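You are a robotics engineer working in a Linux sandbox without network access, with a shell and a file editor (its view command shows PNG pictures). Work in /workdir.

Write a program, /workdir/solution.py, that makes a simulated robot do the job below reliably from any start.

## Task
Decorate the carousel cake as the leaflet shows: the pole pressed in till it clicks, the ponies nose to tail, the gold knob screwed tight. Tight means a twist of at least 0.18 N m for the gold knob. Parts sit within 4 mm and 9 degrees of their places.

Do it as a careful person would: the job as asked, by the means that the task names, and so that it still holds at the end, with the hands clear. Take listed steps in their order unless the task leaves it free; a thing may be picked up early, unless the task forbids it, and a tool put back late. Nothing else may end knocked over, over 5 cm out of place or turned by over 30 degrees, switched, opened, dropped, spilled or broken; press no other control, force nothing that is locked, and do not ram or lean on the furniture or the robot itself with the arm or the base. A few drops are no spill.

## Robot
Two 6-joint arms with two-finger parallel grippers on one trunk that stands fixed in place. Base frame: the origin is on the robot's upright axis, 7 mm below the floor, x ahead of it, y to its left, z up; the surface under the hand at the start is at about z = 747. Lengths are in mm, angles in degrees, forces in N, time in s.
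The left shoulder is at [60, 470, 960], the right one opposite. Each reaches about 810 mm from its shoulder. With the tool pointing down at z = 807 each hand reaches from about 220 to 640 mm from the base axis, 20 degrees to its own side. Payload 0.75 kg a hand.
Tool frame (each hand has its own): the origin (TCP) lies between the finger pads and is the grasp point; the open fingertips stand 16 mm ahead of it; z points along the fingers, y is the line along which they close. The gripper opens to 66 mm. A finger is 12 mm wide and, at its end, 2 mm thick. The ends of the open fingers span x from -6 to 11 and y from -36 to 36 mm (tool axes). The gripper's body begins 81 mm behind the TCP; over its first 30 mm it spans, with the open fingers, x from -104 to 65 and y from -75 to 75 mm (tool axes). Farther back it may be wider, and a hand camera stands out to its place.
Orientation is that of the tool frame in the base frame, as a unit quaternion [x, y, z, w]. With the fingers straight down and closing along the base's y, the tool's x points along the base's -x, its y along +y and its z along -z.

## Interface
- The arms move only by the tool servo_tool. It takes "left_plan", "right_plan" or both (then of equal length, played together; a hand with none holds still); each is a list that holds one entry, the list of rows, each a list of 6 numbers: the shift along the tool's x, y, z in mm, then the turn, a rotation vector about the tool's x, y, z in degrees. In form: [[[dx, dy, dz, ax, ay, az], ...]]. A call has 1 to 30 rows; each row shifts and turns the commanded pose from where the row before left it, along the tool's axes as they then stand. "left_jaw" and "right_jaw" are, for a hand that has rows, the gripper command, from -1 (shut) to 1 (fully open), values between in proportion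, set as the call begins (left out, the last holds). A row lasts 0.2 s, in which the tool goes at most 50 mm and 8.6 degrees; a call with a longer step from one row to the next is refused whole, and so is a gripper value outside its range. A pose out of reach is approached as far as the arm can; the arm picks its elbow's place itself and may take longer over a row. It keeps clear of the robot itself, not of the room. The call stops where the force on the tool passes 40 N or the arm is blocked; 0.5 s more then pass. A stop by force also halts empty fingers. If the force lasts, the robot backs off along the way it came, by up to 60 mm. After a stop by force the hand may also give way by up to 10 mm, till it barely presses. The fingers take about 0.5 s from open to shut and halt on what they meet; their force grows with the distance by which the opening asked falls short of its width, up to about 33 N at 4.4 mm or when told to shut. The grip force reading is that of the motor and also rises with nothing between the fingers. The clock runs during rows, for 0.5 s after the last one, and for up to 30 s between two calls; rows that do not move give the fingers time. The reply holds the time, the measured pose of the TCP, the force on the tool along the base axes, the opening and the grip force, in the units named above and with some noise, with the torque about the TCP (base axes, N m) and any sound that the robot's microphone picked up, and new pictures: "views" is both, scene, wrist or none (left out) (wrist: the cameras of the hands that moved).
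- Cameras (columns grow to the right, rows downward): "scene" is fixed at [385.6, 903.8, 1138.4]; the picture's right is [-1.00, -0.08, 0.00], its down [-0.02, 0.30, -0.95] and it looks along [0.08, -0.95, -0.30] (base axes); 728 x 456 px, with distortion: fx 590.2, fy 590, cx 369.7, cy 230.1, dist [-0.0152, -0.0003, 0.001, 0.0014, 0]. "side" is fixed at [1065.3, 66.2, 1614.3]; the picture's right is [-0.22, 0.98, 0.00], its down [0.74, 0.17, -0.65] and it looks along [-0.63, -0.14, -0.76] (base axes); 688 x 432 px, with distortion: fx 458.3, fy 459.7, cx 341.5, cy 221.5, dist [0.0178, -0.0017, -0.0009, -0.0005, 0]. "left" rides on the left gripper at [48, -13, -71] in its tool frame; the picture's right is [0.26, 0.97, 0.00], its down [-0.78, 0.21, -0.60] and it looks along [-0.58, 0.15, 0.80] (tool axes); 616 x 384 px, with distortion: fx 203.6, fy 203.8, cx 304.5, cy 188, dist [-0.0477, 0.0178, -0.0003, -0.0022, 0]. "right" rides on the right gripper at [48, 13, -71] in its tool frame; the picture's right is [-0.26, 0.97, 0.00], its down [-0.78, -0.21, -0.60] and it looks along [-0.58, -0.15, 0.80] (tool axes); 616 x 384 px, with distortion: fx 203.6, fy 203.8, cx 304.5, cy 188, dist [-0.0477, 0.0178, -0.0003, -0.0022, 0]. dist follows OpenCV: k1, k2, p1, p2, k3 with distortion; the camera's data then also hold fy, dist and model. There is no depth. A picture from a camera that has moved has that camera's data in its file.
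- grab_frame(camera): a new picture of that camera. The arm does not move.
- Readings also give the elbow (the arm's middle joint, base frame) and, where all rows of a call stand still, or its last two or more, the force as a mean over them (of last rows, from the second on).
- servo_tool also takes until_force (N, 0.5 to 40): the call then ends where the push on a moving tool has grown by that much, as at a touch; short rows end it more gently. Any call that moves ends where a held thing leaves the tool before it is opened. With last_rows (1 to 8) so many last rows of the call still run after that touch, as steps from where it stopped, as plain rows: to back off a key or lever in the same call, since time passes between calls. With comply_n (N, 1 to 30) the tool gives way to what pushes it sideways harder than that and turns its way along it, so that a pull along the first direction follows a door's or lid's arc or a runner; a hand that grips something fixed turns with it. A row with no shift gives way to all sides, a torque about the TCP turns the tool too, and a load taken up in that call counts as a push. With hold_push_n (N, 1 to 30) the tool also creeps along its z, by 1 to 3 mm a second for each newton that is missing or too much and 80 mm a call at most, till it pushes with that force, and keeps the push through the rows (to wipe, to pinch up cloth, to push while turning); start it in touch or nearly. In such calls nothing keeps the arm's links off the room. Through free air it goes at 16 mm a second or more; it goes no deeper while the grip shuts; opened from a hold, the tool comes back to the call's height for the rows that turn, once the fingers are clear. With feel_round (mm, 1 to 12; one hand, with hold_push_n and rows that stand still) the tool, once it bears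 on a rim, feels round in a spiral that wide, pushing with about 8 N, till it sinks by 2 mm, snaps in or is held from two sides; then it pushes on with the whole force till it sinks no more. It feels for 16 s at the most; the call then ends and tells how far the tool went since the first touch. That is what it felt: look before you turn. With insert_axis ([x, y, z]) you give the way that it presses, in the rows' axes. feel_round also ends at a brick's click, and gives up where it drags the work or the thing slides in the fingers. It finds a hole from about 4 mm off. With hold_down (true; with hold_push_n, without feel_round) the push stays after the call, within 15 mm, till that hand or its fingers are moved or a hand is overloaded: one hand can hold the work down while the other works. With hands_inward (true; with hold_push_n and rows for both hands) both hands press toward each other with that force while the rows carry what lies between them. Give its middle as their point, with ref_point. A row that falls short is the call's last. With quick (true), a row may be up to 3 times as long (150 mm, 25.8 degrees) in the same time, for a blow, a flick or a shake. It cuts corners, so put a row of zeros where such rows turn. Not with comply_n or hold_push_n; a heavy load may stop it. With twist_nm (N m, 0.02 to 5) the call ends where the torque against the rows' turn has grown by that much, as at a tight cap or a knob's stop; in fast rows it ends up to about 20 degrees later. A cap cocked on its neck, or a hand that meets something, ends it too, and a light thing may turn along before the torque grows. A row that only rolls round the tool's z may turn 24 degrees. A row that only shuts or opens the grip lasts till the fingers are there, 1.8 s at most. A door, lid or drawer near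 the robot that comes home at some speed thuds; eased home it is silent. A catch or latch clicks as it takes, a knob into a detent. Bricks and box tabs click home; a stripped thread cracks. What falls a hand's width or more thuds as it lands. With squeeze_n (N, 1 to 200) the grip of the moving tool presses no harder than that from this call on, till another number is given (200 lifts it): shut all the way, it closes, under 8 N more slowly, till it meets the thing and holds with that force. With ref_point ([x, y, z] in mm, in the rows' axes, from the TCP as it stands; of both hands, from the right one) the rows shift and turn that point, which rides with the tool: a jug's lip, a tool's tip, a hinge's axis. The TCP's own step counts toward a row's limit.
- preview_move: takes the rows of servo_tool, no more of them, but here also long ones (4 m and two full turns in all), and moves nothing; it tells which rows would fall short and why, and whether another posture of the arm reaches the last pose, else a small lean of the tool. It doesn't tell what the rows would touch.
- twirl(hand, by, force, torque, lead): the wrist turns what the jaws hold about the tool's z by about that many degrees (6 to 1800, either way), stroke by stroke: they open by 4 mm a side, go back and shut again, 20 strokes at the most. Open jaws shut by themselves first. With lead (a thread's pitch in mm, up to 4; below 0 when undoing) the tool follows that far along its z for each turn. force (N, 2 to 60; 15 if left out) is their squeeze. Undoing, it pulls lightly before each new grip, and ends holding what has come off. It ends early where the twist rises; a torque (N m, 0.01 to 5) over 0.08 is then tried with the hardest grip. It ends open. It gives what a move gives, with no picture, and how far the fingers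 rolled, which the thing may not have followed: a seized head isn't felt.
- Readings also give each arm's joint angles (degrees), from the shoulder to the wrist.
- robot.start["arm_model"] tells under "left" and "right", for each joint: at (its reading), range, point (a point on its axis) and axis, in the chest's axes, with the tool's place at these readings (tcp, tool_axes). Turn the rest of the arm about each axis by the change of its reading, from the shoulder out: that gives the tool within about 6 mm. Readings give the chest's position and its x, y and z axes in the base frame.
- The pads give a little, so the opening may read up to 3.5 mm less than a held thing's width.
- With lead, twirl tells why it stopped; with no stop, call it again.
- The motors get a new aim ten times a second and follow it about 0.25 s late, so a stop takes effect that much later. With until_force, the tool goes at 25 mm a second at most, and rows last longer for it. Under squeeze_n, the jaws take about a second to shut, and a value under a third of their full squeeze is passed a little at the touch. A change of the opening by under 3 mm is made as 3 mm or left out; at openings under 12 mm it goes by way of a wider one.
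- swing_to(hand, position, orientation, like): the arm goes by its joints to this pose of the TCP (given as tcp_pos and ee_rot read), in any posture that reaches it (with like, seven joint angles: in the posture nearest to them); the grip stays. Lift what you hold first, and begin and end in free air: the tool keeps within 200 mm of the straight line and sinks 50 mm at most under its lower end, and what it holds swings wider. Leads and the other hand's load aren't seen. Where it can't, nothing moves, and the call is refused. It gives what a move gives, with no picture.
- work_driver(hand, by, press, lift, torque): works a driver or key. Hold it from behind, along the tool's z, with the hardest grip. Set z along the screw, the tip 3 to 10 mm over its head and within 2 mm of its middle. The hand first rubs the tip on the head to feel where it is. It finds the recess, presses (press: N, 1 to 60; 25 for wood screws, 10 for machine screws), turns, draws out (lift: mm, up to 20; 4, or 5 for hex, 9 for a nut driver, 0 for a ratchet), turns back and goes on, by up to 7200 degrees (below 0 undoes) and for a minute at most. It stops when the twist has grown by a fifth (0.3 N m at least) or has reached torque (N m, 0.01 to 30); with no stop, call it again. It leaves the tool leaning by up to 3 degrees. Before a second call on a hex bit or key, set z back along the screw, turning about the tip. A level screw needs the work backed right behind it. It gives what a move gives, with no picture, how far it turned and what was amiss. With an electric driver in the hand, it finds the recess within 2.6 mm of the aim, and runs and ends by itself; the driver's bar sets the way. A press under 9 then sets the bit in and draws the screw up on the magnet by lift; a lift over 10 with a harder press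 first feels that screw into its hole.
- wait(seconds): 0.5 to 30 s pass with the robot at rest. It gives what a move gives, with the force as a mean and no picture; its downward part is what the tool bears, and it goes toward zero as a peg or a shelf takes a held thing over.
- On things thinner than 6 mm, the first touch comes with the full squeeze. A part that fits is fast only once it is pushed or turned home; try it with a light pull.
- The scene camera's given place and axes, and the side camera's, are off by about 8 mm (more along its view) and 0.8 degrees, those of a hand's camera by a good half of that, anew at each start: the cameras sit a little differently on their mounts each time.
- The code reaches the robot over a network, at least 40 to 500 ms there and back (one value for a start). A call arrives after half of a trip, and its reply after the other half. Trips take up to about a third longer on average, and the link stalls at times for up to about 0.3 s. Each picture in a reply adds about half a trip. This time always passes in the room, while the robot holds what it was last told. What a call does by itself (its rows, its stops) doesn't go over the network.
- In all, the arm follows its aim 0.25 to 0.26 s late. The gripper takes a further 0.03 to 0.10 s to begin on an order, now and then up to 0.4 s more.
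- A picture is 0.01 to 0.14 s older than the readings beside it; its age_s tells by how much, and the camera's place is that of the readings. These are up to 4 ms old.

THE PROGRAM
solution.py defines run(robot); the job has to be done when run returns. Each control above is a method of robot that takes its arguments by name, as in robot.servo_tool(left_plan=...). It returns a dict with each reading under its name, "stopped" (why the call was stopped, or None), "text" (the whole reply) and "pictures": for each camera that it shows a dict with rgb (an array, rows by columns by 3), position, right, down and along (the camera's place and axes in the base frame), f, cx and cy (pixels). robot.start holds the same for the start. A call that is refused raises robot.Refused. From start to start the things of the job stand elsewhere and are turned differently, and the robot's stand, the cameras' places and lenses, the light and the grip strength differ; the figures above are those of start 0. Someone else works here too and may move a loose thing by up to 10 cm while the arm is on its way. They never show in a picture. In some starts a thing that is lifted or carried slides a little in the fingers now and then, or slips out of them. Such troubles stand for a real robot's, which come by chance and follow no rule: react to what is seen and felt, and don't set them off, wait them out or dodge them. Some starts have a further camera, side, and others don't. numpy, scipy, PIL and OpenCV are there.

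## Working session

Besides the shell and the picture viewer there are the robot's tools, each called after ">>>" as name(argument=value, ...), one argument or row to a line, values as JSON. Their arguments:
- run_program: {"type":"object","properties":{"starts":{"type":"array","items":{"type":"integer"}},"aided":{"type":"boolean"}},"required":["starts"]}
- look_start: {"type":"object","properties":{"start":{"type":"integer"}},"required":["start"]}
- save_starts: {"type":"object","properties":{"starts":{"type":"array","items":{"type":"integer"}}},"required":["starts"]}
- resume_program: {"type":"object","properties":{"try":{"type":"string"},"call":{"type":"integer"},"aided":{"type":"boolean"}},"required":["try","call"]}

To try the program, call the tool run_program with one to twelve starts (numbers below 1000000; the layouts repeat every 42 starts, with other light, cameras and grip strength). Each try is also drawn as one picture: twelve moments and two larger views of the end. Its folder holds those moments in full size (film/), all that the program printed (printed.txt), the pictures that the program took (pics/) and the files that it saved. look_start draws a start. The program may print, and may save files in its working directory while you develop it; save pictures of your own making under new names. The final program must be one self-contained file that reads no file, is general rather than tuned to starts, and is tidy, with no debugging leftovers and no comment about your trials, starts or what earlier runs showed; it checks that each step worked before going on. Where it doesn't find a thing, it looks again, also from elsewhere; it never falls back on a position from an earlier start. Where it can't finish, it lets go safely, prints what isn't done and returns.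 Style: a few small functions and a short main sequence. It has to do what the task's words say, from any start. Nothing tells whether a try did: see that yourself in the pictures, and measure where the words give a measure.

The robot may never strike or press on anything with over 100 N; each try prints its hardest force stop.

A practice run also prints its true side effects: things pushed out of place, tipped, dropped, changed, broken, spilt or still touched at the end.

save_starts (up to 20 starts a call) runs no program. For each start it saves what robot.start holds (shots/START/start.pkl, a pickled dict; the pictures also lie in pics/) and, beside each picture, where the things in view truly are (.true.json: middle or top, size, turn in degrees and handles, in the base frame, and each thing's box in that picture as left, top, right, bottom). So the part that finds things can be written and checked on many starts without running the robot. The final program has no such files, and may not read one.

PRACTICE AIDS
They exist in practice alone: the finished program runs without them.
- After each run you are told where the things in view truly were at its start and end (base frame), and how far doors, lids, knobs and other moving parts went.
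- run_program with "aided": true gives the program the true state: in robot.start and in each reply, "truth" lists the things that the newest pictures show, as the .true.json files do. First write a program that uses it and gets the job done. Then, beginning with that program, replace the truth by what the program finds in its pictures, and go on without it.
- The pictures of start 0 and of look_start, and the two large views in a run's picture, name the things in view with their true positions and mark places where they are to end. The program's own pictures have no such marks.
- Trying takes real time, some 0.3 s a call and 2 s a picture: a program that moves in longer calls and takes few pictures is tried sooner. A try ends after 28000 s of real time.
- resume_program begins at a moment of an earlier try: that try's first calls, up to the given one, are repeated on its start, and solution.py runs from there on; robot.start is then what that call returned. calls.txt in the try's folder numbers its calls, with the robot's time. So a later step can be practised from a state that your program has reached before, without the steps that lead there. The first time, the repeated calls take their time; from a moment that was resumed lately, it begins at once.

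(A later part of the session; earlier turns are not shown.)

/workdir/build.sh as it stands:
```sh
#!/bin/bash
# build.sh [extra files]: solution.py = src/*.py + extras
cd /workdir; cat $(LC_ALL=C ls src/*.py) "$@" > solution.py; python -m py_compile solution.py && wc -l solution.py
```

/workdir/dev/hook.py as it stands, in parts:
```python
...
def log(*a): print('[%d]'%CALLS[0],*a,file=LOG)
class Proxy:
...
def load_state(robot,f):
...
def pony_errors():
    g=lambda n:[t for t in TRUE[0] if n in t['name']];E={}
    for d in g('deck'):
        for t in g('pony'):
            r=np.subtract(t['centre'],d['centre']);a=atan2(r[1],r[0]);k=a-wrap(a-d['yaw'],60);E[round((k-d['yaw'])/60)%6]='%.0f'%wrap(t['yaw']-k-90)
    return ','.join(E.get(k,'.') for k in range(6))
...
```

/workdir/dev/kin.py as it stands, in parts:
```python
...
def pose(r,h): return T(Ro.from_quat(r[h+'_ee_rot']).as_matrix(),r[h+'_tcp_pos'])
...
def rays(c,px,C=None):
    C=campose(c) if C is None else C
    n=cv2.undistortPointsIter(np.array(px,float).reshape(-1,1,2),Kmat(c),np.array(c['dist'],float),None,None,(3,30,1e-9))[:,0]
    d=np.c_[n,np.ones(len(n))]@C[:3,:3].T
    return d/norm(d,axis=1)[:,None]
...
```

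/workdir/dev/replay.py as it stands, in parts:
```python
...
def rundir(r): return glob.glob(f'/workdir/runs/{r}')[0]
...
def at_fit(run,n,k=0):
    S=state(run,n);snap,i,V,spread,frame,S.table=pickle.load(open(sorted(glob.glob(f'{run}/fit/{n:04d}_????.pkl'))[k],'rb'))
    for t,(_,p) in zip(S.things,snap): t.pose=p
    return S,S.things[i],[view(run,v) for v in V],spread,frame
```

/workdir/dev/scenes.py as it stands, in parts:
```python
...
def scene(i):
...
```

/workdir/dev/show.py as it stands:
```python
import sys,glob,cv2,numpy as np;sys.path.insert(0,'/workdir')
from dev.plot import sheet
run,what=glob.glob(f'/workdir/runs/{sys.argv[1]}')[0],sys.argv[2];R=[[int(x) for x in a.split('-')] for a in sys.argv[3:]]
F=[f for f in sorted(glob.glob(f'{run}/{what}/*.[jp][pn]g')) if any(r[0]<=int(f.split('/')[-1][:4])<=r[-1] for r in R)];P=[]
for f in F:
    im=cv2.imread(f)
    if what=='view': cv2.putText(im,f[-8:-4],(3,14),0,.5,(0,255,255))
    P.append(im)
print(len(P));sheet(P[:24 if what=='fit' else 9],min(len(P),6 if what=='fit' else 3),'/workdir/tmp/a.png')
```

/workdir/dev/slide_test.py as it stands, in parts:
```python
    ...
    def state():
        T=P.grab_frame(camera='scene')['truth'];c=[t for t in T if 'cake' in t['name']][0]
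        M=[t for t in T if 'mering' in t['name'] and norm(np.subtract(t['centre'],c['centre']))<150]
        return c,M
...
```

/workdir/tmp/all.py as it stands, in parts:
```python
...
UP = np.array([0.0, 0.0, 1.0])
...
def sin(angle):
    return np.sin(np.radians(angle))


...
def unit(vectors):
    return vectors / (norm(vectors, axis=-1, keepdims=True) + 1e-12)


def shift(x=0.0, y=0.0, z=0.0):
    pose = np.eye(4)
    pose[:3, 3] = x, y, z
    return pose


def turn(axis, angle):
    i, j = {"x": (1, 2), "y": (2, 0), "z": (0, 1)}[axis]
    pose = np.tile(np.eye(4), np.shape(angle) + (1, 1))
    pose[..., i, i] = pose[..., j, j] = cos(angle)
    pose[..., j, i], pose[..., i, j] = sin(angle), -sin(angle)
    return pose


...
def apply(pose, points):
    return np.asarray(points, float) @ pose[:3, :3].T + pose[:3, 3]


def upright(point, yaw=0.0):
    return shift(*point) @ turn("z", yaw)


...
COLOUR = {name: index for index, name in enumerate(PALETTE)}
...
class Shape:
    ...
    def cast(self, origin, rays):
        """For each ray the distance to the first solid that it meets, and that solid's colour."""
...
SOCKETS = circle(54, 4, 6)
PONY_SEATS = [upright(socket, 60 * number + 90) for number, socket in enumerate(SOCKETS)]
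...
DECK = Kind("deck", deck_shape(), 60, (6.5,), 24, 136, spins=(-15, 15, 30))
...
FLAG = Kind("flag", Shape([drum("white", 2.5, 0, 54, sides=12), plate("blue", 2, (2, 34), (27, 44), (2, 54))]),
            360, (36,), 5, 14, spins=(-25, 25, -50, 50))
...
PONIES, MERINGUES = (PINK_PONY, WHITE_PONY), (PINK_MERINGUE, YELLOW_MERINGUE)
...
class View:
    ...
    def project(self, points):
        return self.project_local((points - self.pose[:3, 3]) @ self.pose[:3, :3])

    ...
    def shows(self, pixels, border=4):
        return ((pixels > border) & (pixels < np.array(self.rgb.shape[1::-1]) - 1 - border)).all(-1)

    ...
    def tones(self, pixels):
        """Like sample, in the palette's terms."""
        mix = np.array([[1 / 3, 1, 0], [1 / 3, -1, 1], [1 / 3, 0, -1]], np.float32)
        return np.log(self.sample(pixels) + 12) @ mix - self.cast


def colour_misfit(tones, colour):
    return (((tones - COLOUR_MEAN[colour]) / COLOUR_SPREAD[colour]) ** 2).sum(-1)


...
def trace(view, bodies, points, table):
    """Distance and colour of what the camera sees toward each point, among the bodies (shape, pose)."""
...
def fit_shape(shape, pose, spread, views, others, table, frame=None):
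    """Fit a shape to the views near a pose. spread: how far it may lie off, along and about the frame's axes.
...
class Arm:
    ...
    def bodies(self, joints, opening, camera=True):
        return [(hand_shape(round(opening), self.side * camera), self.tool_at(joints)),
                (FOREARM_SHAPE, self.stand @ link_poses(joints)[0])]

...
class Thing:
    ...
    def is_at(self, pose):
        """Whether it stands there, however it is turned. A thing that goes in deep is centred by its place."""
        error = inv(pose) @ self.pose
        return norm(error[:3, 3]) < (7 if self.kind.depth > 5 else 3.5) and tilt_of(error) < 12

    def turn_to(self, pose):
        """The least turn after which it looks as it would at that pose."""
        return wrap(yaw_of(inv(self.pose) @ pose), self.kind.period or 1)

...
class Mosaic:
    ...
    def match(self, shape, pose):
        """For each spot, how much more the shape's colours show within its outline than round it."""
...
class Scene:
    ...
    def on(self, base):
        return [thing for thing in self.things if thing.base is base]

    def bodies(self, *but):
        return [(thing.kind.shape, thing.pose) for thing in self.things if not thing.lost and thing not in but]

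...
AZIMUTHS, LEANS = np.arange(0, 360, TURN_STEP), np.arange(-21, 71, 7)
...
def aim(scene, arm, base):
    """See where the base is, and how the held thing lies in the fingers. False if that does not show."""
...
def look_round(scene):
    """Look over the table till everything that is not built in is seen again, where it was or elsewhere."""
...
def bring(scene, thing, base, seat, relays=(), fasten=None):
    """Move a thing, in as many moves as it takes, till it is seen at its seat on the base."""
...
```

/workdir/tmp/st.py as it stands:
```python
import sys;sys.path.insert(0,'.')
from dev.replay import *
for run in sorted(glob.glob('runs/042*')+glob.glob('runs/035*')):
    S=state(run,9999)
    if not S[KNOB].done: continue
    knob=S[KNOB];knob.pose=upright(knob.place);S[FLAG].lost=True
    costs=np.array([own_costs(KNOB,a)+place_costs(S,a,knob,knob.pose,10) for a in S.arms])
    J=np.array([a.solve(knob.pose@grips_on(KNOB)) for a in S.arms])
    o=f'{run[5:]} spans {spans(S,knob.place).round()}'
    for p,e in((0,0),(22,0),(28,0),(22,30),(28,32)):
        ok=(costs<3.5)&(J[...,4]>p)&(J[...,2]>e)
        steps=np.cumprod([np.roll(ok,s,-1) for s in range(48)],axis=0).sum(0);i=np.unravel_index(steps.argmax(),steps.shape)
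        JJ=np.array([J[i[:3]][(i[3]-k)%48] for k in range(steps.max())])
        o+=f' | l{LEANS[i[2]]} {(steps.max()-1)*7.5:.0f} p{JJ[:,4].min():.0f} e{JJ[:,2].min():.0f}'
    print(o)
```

```bash
cd /workdir && python - <<'E'
from dev.ed import sub
sub('src/g_*','''    if kind is FLAG:   # its pennant has to lie straight between the fingers
        costs += 30 * abs(sin(AZIMUTHS))
''','''    if kind is FLAG:   # its pennant has to lie straight between the fingers, and not cover its stick
        costs += 30 * abs(sin(AZIMUTHS)) + 3 * np.outer(LEANS < 14, AZIMUTHS == 180)
''')
sub('src/i_*','''        seen = aim(scene, arm, base) or thing.kind not in PONIES
        if not (seen and thing.is_at(base.pose @ seat)) and not thing.kind.wide:
''','''        seen = aim(scene, arm, base)
        if thing.kind in PONIES and not (seen and thing.is_at(base.pose @ seat)):
''')
E
cat > tmp/q2.py <<'E'
import sys;sys.path.insert(0,'/workdir')
from dev.replay import *
import re
def misfit(S,m,pose,views):
    colours=[m.kind.shape.colours[0],COLOUR['board'],COLOUR['ring'],COLOUR['table'],COLOUR['cake']]
    pts=m.place+np.mgrid[-18:19:3,-18:19:3,2:31:4].reshape(3,-1).T;out=0
    for v in views:
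        px=v.project(pts);ok=v.shows(px)
        if not ok.any(): continue
        d,behind=trace(v,S.bodies(m),pts,S.table)
        clear=ok&np.isin(behind,colours[1:4])
        near=np.argmin([colour_misfit(v.tones(px),c) for c in colours[:4]],axis=0)==0
        eye=v.pose[:3,3];rays=unit(pts-eye)
        hit=np.array([m.kind.shape.cast(apply(inv(p),eye),rays@p[:3,:3])[0]<d for p in pose])
        out=out+np.array([(clear&(hit&near)).sum(1),(clear&(hit|near)).sum(1)])
    return out[0]/(out[1]+1)
for r in sys.argv[1:]:
    run=rundir(r)
    ns=[int(re.match(r'\[(\d+)',l)[1]) for l in open(run+'/log.txt') if 'locate cake 20' in l]
    for n in ns[1:4]:
        S,cake,views,_,_=at_fit(run,n);S=state(run,n);o=[]
        for m in S.things:
            if m.kind in MERINGUES and m.done:
                t=time.time()
                P=[upright(m.place)]+[upright(m.place+12*UP,y)@turn('x',90)@shift(z=-10) for y in range(0,360,30)]
                iou=misfit(S,m,P,views)
                s=fit_shape(m.kind.shape,m.pose,[1.5,1.5,.7,1.2,1.2,0],views,S.bodies(m),S.table)[1]
                o.append('%s%.0f:%.0f/%.0f'%(m.kind.name[0],100*s,100*iou[0],100*iou[1:].max()))
        print(r[-3:],n,*o)
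E
time python tmp/q2.py 059_start112 059_start103 059_start105 059_start106 059_start86
```

```text
Traceback (most recent call last):
  File "/workdir/tmp/q2.py", line 26, in <module>
    iou=misfit(S,m,P,views)
  File "/workdir/tmp/q2.py", line 12, in misfit
    near=np.argmin([colour_misfit(v.tones(px),c) for c in colours[:4]],axis=0)==0
                                  ~~~~~~~^^^^
  File "/workdir/tmp/all.py", line 422, in tones
    return np.log(self.sample(pixels) + 12) @ mix - self.cast
                  ~~~~~~~~~~~^^^^^^^^
  File "/workdir/tmp/all.py", line 416, in sample
    return cv2.remap(self.rgb, pixels.astype(np.float32), None, cv2.INTER_LINEAR,
           ~~~~~~~~~^^^^^^^^^^^^^^^^^^^^^^^^^^^^^^^^^^^^^^^^^^^^^^^^^^^^^^^^^^^^^
cv2.error: OpenCV(4.12.0) /io/opencv/modules/imgproc/src/imgwarp.cpp:1821: error: (-215:Assertion failed) ((map1.type() == CV_32FC2 || map1.type() == CV_16SC2) && map2.empty()) || (map1.type() == CV_32FC1 && map2.type() == CV_32FC1) in function 'remap'


real	0m0.965s
user	0m1.202s
sys	0m0.044s
```

```bash
cd /workdir && sed -i 's/v.tones(px),c/v.tones(px[None])[0],c/' tmp/q2.py && time python tmp/q2.py 059_start112 059_start103 059_start105 059_start106 059_start86
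```

```text
112 328 y85:75/68 p38:67/75 y84:77/72 p85:90/78 p87:81/71 y69:81/72
112 470 p79:84/72 y78:80/77 p68:82/83 y0:64/59 p88:82/78 y74:72/65 p71:73/70 y60:74/71
112 1110 p72:85/71 y79:81/72 p80:83/84 y0:62/57 p85:86/78 y68:70/64 p0:65/59 y77:75/69
103 206 p84:74/66 y63:85/73 p61:84/74
103 314 p81:87/73 p77:74/65 y56:84/72 y79:77/70 p67:85/74 y69:77/73
103 445 p89:79/70 y71:90/77 p80:73/67 y69:80/69 p77:85/70 y81:75/68 p75:77/67 y76:78/72
105 271 p52:81/71 y67:83/77 p79:89/75 y70:75/67 y77:80/74 p80:79/70
105 398 p88:86/75 y77:75/72 p76:84/75 y84:71/64 p76:89/76 y59:78/73 p83:82/73 y69:78/70
105 930 p82:83/72 y83:72/71 p75:84/73 y80:64/58 p81:90/75 y64:77/72 p85:80/71 y85:69/62
106 290 p37:66/67 y82:71/64 y55:73/68 p76:84/74 p83:81/74 y75:73/73
106 431 p68:69/63 y77:70/65 p71:87/76 y88:70/65 p85:80/73 y59:68/64 p0:72/67 y78:76/78
106 949 p74:68/62 y74:66/60 p77:88/76 y77:71/65 p81:80/72 y77:66/62 p0:79/71 y87:75/76
t86 267 p68:80/69 y87:79/71 p76:72/66 y80:82/77 p78:89/77 y70:80/73
t86 376 p68:84/73 y62:69/63 p75:67/64 y74:80/74 p82:76/66 y85:77/68 p76:86/74 y66:76/69
t86 910 p56:82/70 y58:65/59 p56:68/64 y58:82/75 p74:72/63 y88:74/67 p70:86/73 y67:77/68
real	0m41.402s
user	1m14.565s
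sys	0m0.361s
```

```bash
cd /workdir && python - <<'E'
s=open('tmp/q2.py').read()
s=s.replace("iou=misfit(S,m,P,views)","s1=max(fit_shape(m.kind.shape,p,[2,2,1,3,3,15],views,S.bodies(m),S.table,upright(m.place))[1] for p in P[1::2])")
s=s.replace("'%s%.0f:%.0f/%.0f'%(m.kind.name[0],100*s,100*iou[0],100*iou[1:].max())","'%s%.0f/%.0f'%(m.kind.name[0],100*s,100*s1)").replace("ns[1:4]","ns[1:3]")
open('tmp/q3.py','w').write(s)
E
time python tmp/q3.py 059_start112 059_start103 059_start105 059_start106 059_start86
```

```text
112 328 y85/75 p38/69 y84/83 p85/72 p87/75 y69/69
112 470 p79/68 y78/75 p68/84 y0/76 p88/83 y74/73 p71/81 y60/69
103 206 p84/73 y63/61 p61/46
103 314 p81/55 p77/64 y56/67 y79/80 p67/36 y69/68
105 271 p52/45 y67/63 p79/65 y70/71 y77/79 p80/74
105 398 p88/59 y77/76 p76/75 y84/80 p76/69 y59/74 p83/76 y69/70
106 290 p37/37 y82/83 y55/49 p76/58 p83/74 y75/72
106 431 p68/61 y77/80 p71/65 y88/76 p85/76 y59/66 p0/81 y78/75
t86 267 p68/50 y87/80 p76/74 y80/73 p78/61 y70/65
t86 376 p68/58 y62/78 p75/73 y74/71 p82/77 y85/67 p76/62 y66/77
real	1m22.826s
user	2m12.514s
sys	0m0.282s
```

```bash
cd /workdir && for r in 106 103; do grep -E "PLAN (pink|white) pony|DONE (pink|white) pony|locate (pink|white) pony 20|locate deck 20|canopy turned ([0-9]{2}|[2-9])" runs/059_start$r/log.txt | sed -E 's/ +/ /g; s/([0-9])\.[0-9]+/\1/g' | cut -c1-110 | head -34; echo; done
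```

```text
[126] locate deck 20 seen 0 d [ 0 0 -0] dtilt 0 at [548 117 733] tilt 0 yaw 40
[126] locate pink pony 20 seen 0 d [-0 0 -0] dtilt 0 at [ 599 -412 736] tilt 3 yaw -99
[126] locate white pony 20 seen 0 d [-0. 0 -0] dtilt 0 at [ 584 -489 736] tilt 3 yaw -100
[126] locate pink pony 20 seen 0 d [-0 0 0] dtilt 0 at [ 543. -402 737] tilt 3 yaw -100
[126] locate white pony 20 seen 0 d [-0 0 0 ] dtilt 0 at [ 612 -335 737] tilt 3 yaw -99
[126] locate pink pony 20 seen 0 d [-0 0 0] dtilt 0 at [ 556 -325 737] tilt 4 yaw -99
[126] locate white pony 20 seen 0 d [-0 0 -0] dtilt 0 at [ 529 -479 736] tilt 3 yaw -100
[290] locate deck 20 seen 0 d [-0 -0 -0] dtilt 0 at [548 117 733 ] tilt 0 yaw 40
[290] locate pink pony 20 seen 0 d [ 0 -0 0 ] dtilt 0 at [ 599 -412 736] tilt 3 yaw -99
[290] locate white pony 20 seen 0 d [-0 0 0] dtilt 0 at [ 584 -489 736 ] tilt 3 yaw -100
[290] locate pink pony 20 seen 0 d [0 0 0] dtilt 0 at [ 543 -402 737] tilt 4 yaw -99
[290] locate white pony 20 seen 0 d [-0 -0 0] dtilt 0 at [ 612 -335 737] tilt 3 yaw -99
[290] locate pink pony 20 seen 0 d [-0 0 0] dtilt 0 at [ 556 -325 737] tilt 4 yaw -99
[290] locate white pony 20 seen 0 d [-0 0 0 ] dtilt 0 at [ 529 -479 737 ] tilt 3 yaw -99
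[431] locate deck 20 seen 0 d [ 0 -0 -0] dtilt 0 at [548 117 733] tilt 0 yaw 40
[431] locate pink pony 20 seen 0 d [-0 0 -0. ] dtilt 0 at [ 599 -412 736] tilt 3 yaw -99
[431] locate white pony 20 seen 0 d [-0 0 -0] dtilt 0 at [ 584 -489 736] tilt 3 yaw -100
[431] locate pink pony 20 seen 0 d [-0 0. 0] dtilt 0 at [ 543 -402 737] tilt 3 yaw -99
[431] locate white pony 20 seen 0 d [-0 0 0 ] dtilt 0 at [ 612 -335 737] tilt 3 yaw -99
[431] locate pink pony 20 seen 0 d [0. 0 0] dtilt 0 at [ 556 -325 737] tilt 4 yaw -99
[431] locate white pony 20 seen 0 d [-0 0 -0] dtilt 0 at [ 529 -479 736] tilt 3 yaw -100
[524] PLAN white pony 2 cost 3 right lean 35 h 71 from [ 529. -479. 737.] to deck [484. -54. 841.] turn -109
[551] PLAN white pony 1 cost 1 left lean 35 h 71 from [481. -55. 840.] to deck [482. -55. 842.] turn 5
[568] DONE white pony [ 1 -0 0 0 4 -3]
[568] PLAN pink pony 2 cost 2 right lean 7 h 70 from [ 543. -402. 737.] to deck [427. -59. 838.] turn -45
[590] DONE pink pony [ 0 -0 -0 0 5 0]
[590] PLAN pink pony 2 cost 2 right lean 14 h 70 from [ 557. -325. 738.] to deck [511. -99. 841.] turn -166
[615] DONE pink pony [ 1 0 -0 0. 0 1]
[615] PLAN white pony 2 cost 2 right lean 21 h 70 from [ 584. -489. 736.] to deck [ 404. -107. 842.] turn 14
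[641] DONE white pony [ 0 0 -0 -0 0 1]
[641] PLAN white pony 2 cost 2 right lean 21 h 70 from [ 613. -336. 737.] to deck [ 486. -148. 841.] turn 132
[669] DONE white pony [ 0 0 0 0 1 -1]
[669] PLAN pink pony 2 cost 2 right lean 14 h 70 from [ 599. -413. 737.] to deck [ 434. -151. 841.] turn 73
[690] DONE pink pony [ 0 -0 -0 -0 6 -0]

[122] locate deck 20 seen 0 d [-0 -0 0] dtilt 0 at [532 139 741] tilt 0 yaw 35
[122] locate pink pony 20 seen 0 d [-0 0 0] dtilt 0 at [ 484 -306 746 ] tilt 3 yaw -93
[122] locate white pony 20 seen 0 d [-0 0 0] dtilt 0 at [ 476 -462 746] tilt 3 yaw -93
[122] locate pink pony 20 seen 0 d [ 0 -0 0] dtilt 0 at [ 480 -384 746] tilt 2 yaw -93
[122] locate white pony 20 seen 0 d [0 0 0] dtilt 0 at [ 541 -309 746] tilt 3 yaw -92
[122] locate pink pony 20 seen 0 d [-0 -0 0 ] dtilt 0 at [ 536 -387 746] tilt 3 yaw -92
[122] locate white pony 20 seen 0 d [-0. -0 0] dtilt 0 at [ 532 -466 747] tilt 2 yaw -93
[206] locate deck 20 seen 0 d [0 0 0] dtilt 0 at [533. 139 741 ] tilt 0 yaw 35
[206] locate pink pony 20 seen 0 d [ 0 0 -0. ] dtilt 0 at [ 484 -306 746] tilt 3 yaw -93
[206] locate white pony 20 seen 0 d [ 0 -0 0] dtilt 0 at [ 476 -463 746] tilt 3 yaw -93
[206] locate pink pony 20 seen 0 d [-0 0 0] dtilt 0 at [ 480 -384 746] tilt 3 yaw -93
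[206] locate white pony 20 seen 0 d [-0 -0 0] dtilt 0 at [ 540 -309 746] tilt 3 yaw -92
[206] locate pink pony 20 seen 0 d [-0 0 0] dtilt 0 at [ 535 -387 746] tilt 3 yaw -93
[206] locate white pony 20 seen 0 d [-0 0 0] dtilt 0 at [ 532 -466 746] tilt 2 yaw -93
[314] locate deck 20 seen 0 d [ 0 -0 0] dtilt 0 at [533 139 741] tilt 0 yaw 35
[314] locate pink pony 20 seen 0 d [ 0 0 -0] dtilt 0 at [ 484 -306 746] tilt 3 yaw -93
[314] locate white pony 20 seen 0 d [ 0 -0 -0] dtilt 0 at [ 476 -463 746] tilt 3 yaw -93
[314] locate pink pony 20 seen 0 d [ 0 -0 -0] dtilt 0 at [ 480 -384 746] tilt 3 yaw -93
[314] locate white pony 20 seen 0 d [-0 0 0] dtilt 0 at [ 540 -309 746] tilt 3 yaw -93
[314] locate pink pony 20 seen 0 d [ 0 -0 0] dtilt 0 at [ 536 -387 746] tilt 3 yaw -92
[314] locate white pony 20 seen 0 d [ 0 0 -0] dtilt 0 at [ 532 -466 746] tilt 2 yaw -93
[445] locate deck 20 seen 0 d [-0 0 -0] dtilt 0 at [532 139 741 ] tilt 0 yaw 35
[445] locate pink pony 20 seen 0 d [-0 -0 0] dtilt 0 at [ 484 -306 746] tilt 3 yaw -93
[445] locate white pony 20 seen 0 d [-0 0 0] dtilt 0 at [ 476 -462 746] tilt 3 yaw -93
[445] locate pink pony 20 seen 0 d [-0 0 0] dtilt 0 at [ 480 -384 746] tilt 3 yaw -93
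[445] locate white pony 20 seen 0 d [-0 -0 0] dtilt 0 at [ 540 -309 746] tilt 3 yaw -92
[445] locate pink pony 20 seen 0 d [-0 0 0] dtilt 0 at [ 536. -387 746] tilt 3 yaw -93
[445] locate white pony 20 seen 0 d [-0 -0. 0] dtilt 0 at [ 532 -465 746] tilt 2 yaw -93
[540] PLAN white pony 2 cost 2 right lean 28 h 71 from [ 476. -463. 747.] to deck [435. -33. 849.] turn -120
[561] DONE white pony [ 1 -0 0 0 3 0]
[561] PLAN pink pony 2 cost 2 right lean 7 h 70 from [ 480. -385. 747.] to deck [381. -30. 847.] turn -61
[585] DONE pink pony [ 2 -1 0 0 4 -0]
[585] PLAN pink pony 2 cost 2 right lean 14 h 70 from [ 485. -307. 746.] to deck [459. -82. 847.] turn 180
[604] DONE pink pony [ 1 -0 1 -2 3 -0]
```

```bash
cd /workdir && ls dev; cat > dev/rest.py <<'E'

def run(robot):
    P=Proxy(robot);S=load_state(P,STATE)
    def note(name): P.grab_frame(camera='scene');print(name,pony_errors(),end=' | ')
    note('start')
    for step in (set_canopy,screw_knob,tighten_knob): step(S);note(step.__name__)
E
echo "STATE='/workdir/runs/059_start106/state_690.pkl'" > tmp/st.py; ./build.sh dev/hook.py dev/rest.py tmp/st.py; sed -n 688,692p runs/059_start106/calls.txt | cut -c1-100
```

```text
__pycache__
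c1.py
c2.py
c3.py
c4.py
c5.py
cal.py
cal2.py
dims.py
dims2.py
dims3.py
drift.py
drop.py
e1.py
e10.py
e11.py
e12.py
e2.py
e3.py
e4.py
e5.py
e6.py
e7.py
e8.py
e9.py
ed.py
entries.py
f1.py
fit1.py
flute.py
gain.py
hook.py
jsim.py
jtune.py
judge.py
kin.py
leaf.py
lib.py
observer.py
p1.py
p2.py
p3.py
p4.py
plot.py
rect.py
replay.py
scenes.py
sfm.py
show.py
slide_test.py
stiff.py
strokes.py
sub.py
t1.py
t2.py
t3.py
top.py
weak.py
1814 solution.py
688 1187.7 s servo_tool
689 1189.3 s servo_tool
690 1189.5 s grab_frame
691 1196.7 s servo_tool
692 1201.7 s servo_tool
```

>>> resume_program(
  try="059_start106",
  call=690,
  aided=true,
)

```text
start 106: the program ran to its end; ended at 1556 s after 201 calls; force stops 0; side effects: none; picture: runs/061_start106/film.png
truly, at the start (base frame, mm): carousel ring cake middle [489.0, -128.0, 778.0], turned -89.0 degrees; carousel deck middle [552.0, 119.0, 741.0], turned -80.0 degrees; carousel barrel middle [434.0, -485.0, 769.0], turned 117.0 degrees; white sugar pony middle [617.0, -337.0, 778.0], turned -100.0 degrees; pink sugar pony middle [548.0, -404.0, 778.0], turned -100.0 degrees; white sugar pony middle [589.0, -490.0, 778.0], turned -100.0 degrees; pink sugar pony middle [603.0, -414.0, 778.0], turned -100.0 degrees; white sugar pony middle [534.0, -480.0, 778.0], turned -100.0 degrees; pink sugar pony middle [562.0, -327.0, 778.0], turned -100.0 degrees; striped canopy middle [352.0, 168.0, 751.0], turned -86.0 degrees; blue flag middle [570.0, 253.0, 764.0], turned -86.0 degrees; pink meringue middle [352.0, -406.0, 747.0], turned 88.0 degrees; yellow meringue middle [325.0, -304.0, 747.0], turned -17.0 degrees; pink meringue middle [460.0, -328.0, 747.0], turned 18.0 degrees; yellow meringue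 middle [389.0, -310.0, 747.0], turned 61.0 degrees; pink meringue middle [270.0, -509.0, 747.0], turned -47.0 degrees
truly, at the end (base frame, mm): carousel ring cake middle [460.0, -102.0, 778.0], turned -90.0 degrees; carousel deck middle [460.0, -102.0, 843.0], turned -145.0 degrees; carousel barrel middle [460.0, -102.0, 887.0], turned 44.0 degrees; white sugar pony middle [470.0, -158.0, 879.0], turned 4.0 degrees; pink sugar pony middle [455.0, -53.0, 879.0], turned -173.0 degrees; white sugar pony middle [407.0, -83.0, 879.0], turned -113.0 degrees; pink sugar pony middle [420.0, -136.0, 879.0], turned -55.0 degrees; white sugar pony middle [509.0, -71.0, 879.0], turned 117.0 degrees; pink sugar pony middle [513.0, -122.0, 879.0], turned 66.0 degrees; striped canopy middle [460.0, -102.0, 941.0], turned 137.0 degrees; blue flag middle [571.0, 253.0, 764.0], turned -86.0 degrees; pink meringue middle [573.0, -56.0, 759.0], turned 169.0 degrees; yellow meringue middle [412.0, -215.0, 759.0], turned -83.0 degrees; pink meringue middle [347.0, -149.0, 759.0], turned -180.0 degrees; yellow meringue middle [573.0, -150.0, 759.0], turned -47.0 degrees; pink meringue middle [506.0, -216.0, 759.0], turned 171.0 degrees
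start 0,-1,1,-6,1,2 | set_canopy 0,-1,1,-6,1,2 | screw_knob -1,-1,0,-7,1,1 | tighten_knob 0,-1,1,-8,2,2 |
```

```bash
cd /workdir && ./lg 059_start106 540 590 'settle|glide' | cut -c1-125 | head -24; python dev/show.py 059_start106 fit 546-568
```

```text
[547] locate white pony 1 seen 0.7 d [-0.5 0.7 0.5] dtilt 0.5 at [481.0 -53.4 839.2] tilt 1.9 yaw 149.8
[547] locate deck 1 seen 0.9 d [-0.5 -0.3 1.8] dtilt 5.0 at [457.6 -102.7 837.9] tilt 4.7 yaw 3.5
[548] swivel 1 of 1 T -0.1 3.6
[551] locate deck 1 seen 0.9 d [-0.3 0.1 1.2] dtilt 5.0 at [457.3 -102.6 837.3] tilt 0.7 yaw 2.8
[551] locate white pony 1 seen 0.7 d [-1.2 -0.0 0.2] dtilt 3.4 at [480.8 -54.7 840.3] tilt 2.7 yaw 148.3
[551] moved white pony [2.5 2.2 -0.9 2.0 3.4 -2.8]
[551] PLAN white pony 1 cost 1.9 left lean 35 h 71 from [481. -55. 840.] to deck [482. -55. 842.] turn 5
[554] locate white pony 1 seen 0.7 d [1.7 -0.0 -0.8] dtilt 4.5 at [482.5 -54.7 839.2] tilt 6.8 yaw 149.9
[563] grasp opening 3.6
[564] locate white pony 1 seen 0.6 d [-1.0 -0.1 -0.7] dtilt 0.1 at [482.0 -54.8 838.4] tilt 6.8 yaw 147.8
[564] locate deck 1 seen 0.9 d [0.8 -1. -2.1] dtilt 1.1 at [458.2 -103.6 833.9] tilt 0.4 yaw 3.9
[565] swivel 5 of 5 T -0.1 3.6
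[568] locate deck 1 seen 0.9 d [0.2 0.2 -2.1] dtilt 0.5 at [458.4 -103.4 833.9] tilt 0.8 yaw 5.0
[568] locate white pony 1 seen 0.7 d [-1.1 0.7 -1.3] dtilt 4.7 at [480.0 -53.7 838.7] tilt 5.0 yaw 151.8
[568] moved white pony [2.1 0.1 -2.8 0.0 5.7 -0.9]
[568] DONE white pony [1.3 -0.2 0.2 0.6 4.6 -3.1]
[568] PLAN pink pony 2 cost 2.7 right lean 7 h 70 from [543. -402. 737.] to deck [427. -59. 838.] turn -45
[571] locate pink pony 1 seen 0.9 d [-0.7 -0.5 0.0] dtilt 0.4 at [542.4 -402.9 737.2] tilt 3.5 yaw -101.1
[575] grasp opening 3.6
[578] locate pink pony 1 seen 0.8 d [-0.9 0.1 0.2] dtilt 0.5 at [426.7 -59.6 867.7] tilt 1.4 yaw -144.0
[578] locate deck 1 seen 0.9 d [-0.9 0.5 1.0] dtilt 1.3 at [457.4 -102.8 837.1] tilt 0.8 yaw 5.1
[587] locate pink pony 1 seen 0.8 d [-0.1 0.1 0.2] dtilt 0.2 at [426.3 -58.0 842.9] tilt 0.8 yaw -144.6
[587] locate deck 1 seen 0.9 d [0.2 0.0 0.9] dtilt 0.1 at [457.6 -102.8 837.0] tilt 0.7 yaw 4.4
[590] locate deck 1 seen 0.9 d [-0.0 -0.0 1.2] dtilt 0.0 at [457.5 -102.8 837.3] tilt 0.7 yaw 4.4
9
```

View /workdir/tmp/a.png

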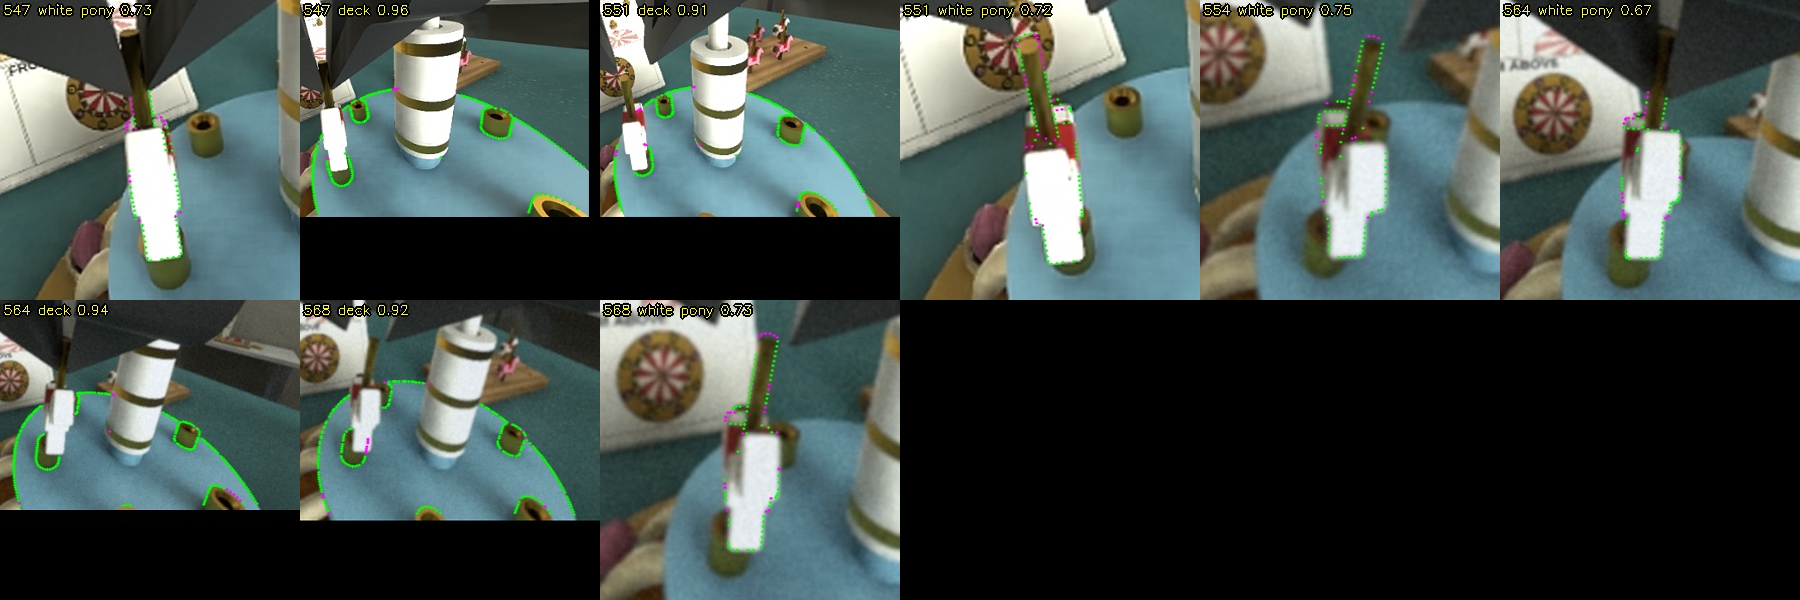

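```bash
cd /workdir && python - <<'E'
from dev.ed import sub
sub('src/j_*','''def set_canopy(scene):''','''def line_up_ponies(scene):
    """See the ponies from all round, and straighten those that have turned in their sockets."""
    deck = scene[DECK]
    look_round(scene)
    for pony in scene.on(deck):
        seat = PONY_SEATS[norm(apply(deck.pose, SOCKETS) - pony.place, axis=1).argmin()]
        if abs(pony.turn_to(deck.pose @ seat)) > 3.5:
            bring(scene, pony, deck, seat)


def set_canopy(scene):''')
sub('src/j_*','''set_ponies, set_canopy, screw_knob,
             tighten_knob,''','''set_ponies, line_up_ponies, set_canopy,
             screw_knob, tighten_knob,''')
E
cat > dev/rest.py <<'E'

def run(robot):
    P=Proxy(robot);S=load_state(P,STATE)
    def note(name):
        P.grab_frame(camera='scene');d=S[DECK];E={}
        for p in S.on(d):
            k=norm(apply(d.pose,SOCKETS)-p.place,axis=1).argmin();E[k]='%.1f'%-p.turn_to(d.pose@PONY_SEATS[k])
        print(name,pony_errors(),[E.get(k) for k in range(6)])
    note('start')
    for step in (look_round,line_up_ponies,look_round): step(S);note(step.__name__)
E
./build.sh dev/hook.py dev/rest.py tmp/st.py
```

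```text
1828 solution.py
```

>>> resume_program(
  try="059_start106",
  call=690,
  aided=true,
)

```text
start 106: the program ran to its end; ended at 1467 s after 143 calls; force stops 0; side effects: none; picture: runs/062_start106/film.png
truly, at the start (base frame, mm): carousel ring cake middle [489.0, -128.0, 778.0], turned -89.0 degrees; carousel deck middle [552.0, 119.0, 741.0], turned -80.0 degrees; carousel barrel middle [434.0, -485.0, 769.0], turned 117.0 degrees; white sugar pony middle [617.0, -337.0, 778.0], turned -100.0 degrees; pink sugar pony middle [548.0, -404.0, 778.0], turned -100.0 degrees; white sugar pony middle [589.0, -490.0, 778.0], turned -100.0 degrees; pink sugar pony middle [603.0, -414.0, 778.0], turned -100.0 degrees; white sugar pony middle [534.0, -480.0, 778.0], turned -100.0 degrees; pink sugar pony middle [562.0, -327.0, 778.0], turned -100.0 degrees; striped canopy middle [352.0, 168.0, 751.0], turned -86.0 degrees; blue flag middle [570.0, 253.0, 764.0], turned -86.0 degrees; pink meringue middle [352.0, -406.0, 747.0], turned 88.0 degrees; yellow meringue middle [325.0, -304.0, 747.0], turned -17.0 degrees; pink meringue middle [460.0, -328.0, 747.0], turned 18.0 degrees; yellow meringue middle [389.0, -310.0, 747.0], turned 61.0 degrees; pink meringue middle [270.0, -509.0, 747.0], turned -47.0 degrees
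truly, at the end (base frame, mm): carousel ring cake middle [462.0, -100.0, 778.0], turned -89.0 degrees; carousel deck middle [462.0, -100.0, 843.0], turned -116.0 degrees; carousel barrel middle [462.0, -100.0, 887.0], turned 74.0 degrees; white sugar pony middle [496.0, -148.0, 879.0], turned 33.0 degrees; pink sugar pony middle [434.0, -60.0, 879.0], turned -144.0 degrees; white sugar pony middle [411.0, -109.0, 879.0], turned -84.0 degrees; pink sugar pony middle [443.0, -152.0, 879.0], turned -26.0 degrees; white sugar pony middle [489.0, -52.0, 879.0], turned 152.0 degrees; pink sugar pony middle [513.0, -93.0, 879.0], turned 95.0 degrees; striped canopy middle [352.0, 168.0, 751.0], turned -86.0 degrees; blue flag middle [571.0, 253.0, 764.0], turned -86.0 degrees; pink meringue middle [575.0, -52.0, 759.0], turned 170.0 degrees; yellow meringue middle [416.0, -213.0, 759.0], turned -83.0 degrees; pink meringue middle [350.0, -147.0, 759.0], turned -179.0 degrees; yellow meringue middle [576.0, -146.0, 759.0], turned -46.0 degrees; pink meringue middle [510.0, -213.0, 759.0], turned 172.0 degrees
start 0,-1,1,-6,1,2 ['1.2', '-3.2', '0.4', '1.6', '-0.1', '-1.3']
look_round 0,-1,1,-6,1,2 ['-0.6', '-1.2', '0.4', '-5.2', '2.2', '1.7']
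line_up_ponies 0,-1,1,-2,2,2 ['-0.4', '-1.2', '1.3', '-1.8', '1.3', '2.0']
look_round 0,-1,1,-2,2,2 ['-0.4', '-1.4', '2.1', '-3.1', '0.6', '2.6']
```

```bash
cd /workdir && for r in 059_start108 050_start107 049_start85; do n=$(grep -m1 "left the tool" runs/$r/log.txt | sed -E 's/^\[([0-9]+).*/\1/'); ./lg $r $((n-14)) $((n+50)) 'settle|locate|REPLY' | cut -c1-125 | head -9; echo; done; cat dev/drop.py; grep -l "left the tool" runs/*/log.txt
```

```text
[470] glide {} err [2.3 -1.5 2.0] F [9.7, -10.9, -2.0] open 19.5
[471] moved pole [-3.2 2.0 -0.4 -0.2 -0.3 -0.1]
[471] DONE pole [-0.6 0.4 0.5 -0.3 -0.3 -15.]
[471] PLAN deck 2 cost 4.0 left lean 28 h 13 from [637. 264. 737.] to pole [472. -3. 839.] turn -30
[482] grasp opening 23.1
[483] glide {} err [-0.1 1.3 -2.9] F [4.9, -2.9, -6.9] open 23.1
[484] TROUBLE the left arm stopped in row 4 (left hand): the held thing left the tool; the commanded pose is now the measured
[486] glide {} err [-0.4 0.1 -2.4] F [16.1, -5.8, 0.8] open 34.0
[527] FOUND deck [0.0 0.0] none

[943] glide {} err [-0.5 0.4 -4.4] F [1.3, 2.9, -4.6] open 14.7
[944] moved pink pony [0.3 -0.3 0.4 0.1 6.4 -0.6]
[944] DONE pink pony [0.2 -0.2 0.3 0.2 6.6 -0.6]
[944] PLAN canopy 2 cost 2.9 left lean 28 h 31 from [366. 383. 737.] to pole [466. 12. 926.] turn -122
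[956] grasp opening 22.8
[957] TROUBLE the left arm stopped in row 5 (left hand): the held thing left the tool; the commanded pose is now the measured
[959] glide {} err [-1. 2.2 -2.6] F [-1.4, 1.2, -5.9] open 33.9
[1000] deck yaw 166.7
[1000] FOUND canopy [0.0 0.0] none

[502] grasp opening 22.4
[504] swivel -5 of -5 T 0.1 22.4
[506] glide {} err [-1.7 2.0 -0.1] F [8.4, 9.8, -2.2] open 34.3
[507] moved deck [1.1 0.5 1.0 -0.0 0.1 0.0]
[507] DONE deck [1.1 0.5 1.0 -0.0 0.1 0.0]
[507] PLAN barrel 2 cost 2.7 right lean 28 h 57 from [332. -253. 738.] to pole [457. -18. 855.] turn 124
[513] grasp opening 26.9
[514] TROUBLE the right arm stopped in row 5 (right hand): the held thing left the tool; the commanded pose is now the measur
[516] glide {} err [-0.2 -1.7 -2.4] F [0.6, -1.2, -5.0] open 39.9


def _slot():
    for k in range(99):
        try: os.mkdir(f'/workdir/tmp/slot_{k}');return k
        except FileExistsError: pass
DROPS=eval(open('/workdir/tmp/drops.txt').read())[_slot()];print('drops',DROPS)
_TR=travel
def travel(scene,arm,goal,opening=None):
    if arm.held and arm.held.kind.name.split()[-1] in DROPS:
        DROPS.remove(arm.held.kind.name.split()[-1]);log('DROP',arm.held.kind.name)
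        arm.glide(shift(-30,0,5)@arm.tool);arm.send([STILL]*3,**arm.jaw(arm.opening+14));arm.send([STILL],**arm.jaw(0));arm.command=arm.reading
        raise Trouble('the held thing left the tool')
    _TR(scene,arm,goal,opening)
runs/014_start7/log.txt
runs/026_start7/log.txt
runs/027_start7/log.txt
runs/032_start7/log.txt
runs/038_start21/log.txt
runs/048_start56/log.txt
runs/048_start57/log.txt
runs/048_start59/log.txt
runs/048_start60/log.txt
runs/049_start85/log.txt
runs/050_start107/log.txt
runs/059_start108/log.txt
```

```bash
cd /workdir && rmdir tmp/slot_* 2>/dev/null; echo "[['pony'],['pony','knob'],['knob','flag'],['flag'],['pole']]" > tmp/drops.txt; sed -i 's/shift(-30,0,5)/shift(*np.random.default_rng().uniform(-25,25,2),5)/' dev/drop.py; ./build.sh dev/hook.py dev/drop.py; rm -rf runs/0[0-3]*/pics runs/0[0-3]*/fit runs/05[1-8]*/pics; du -sh runs
```

```text
1830 solution.py
12G	runs
```

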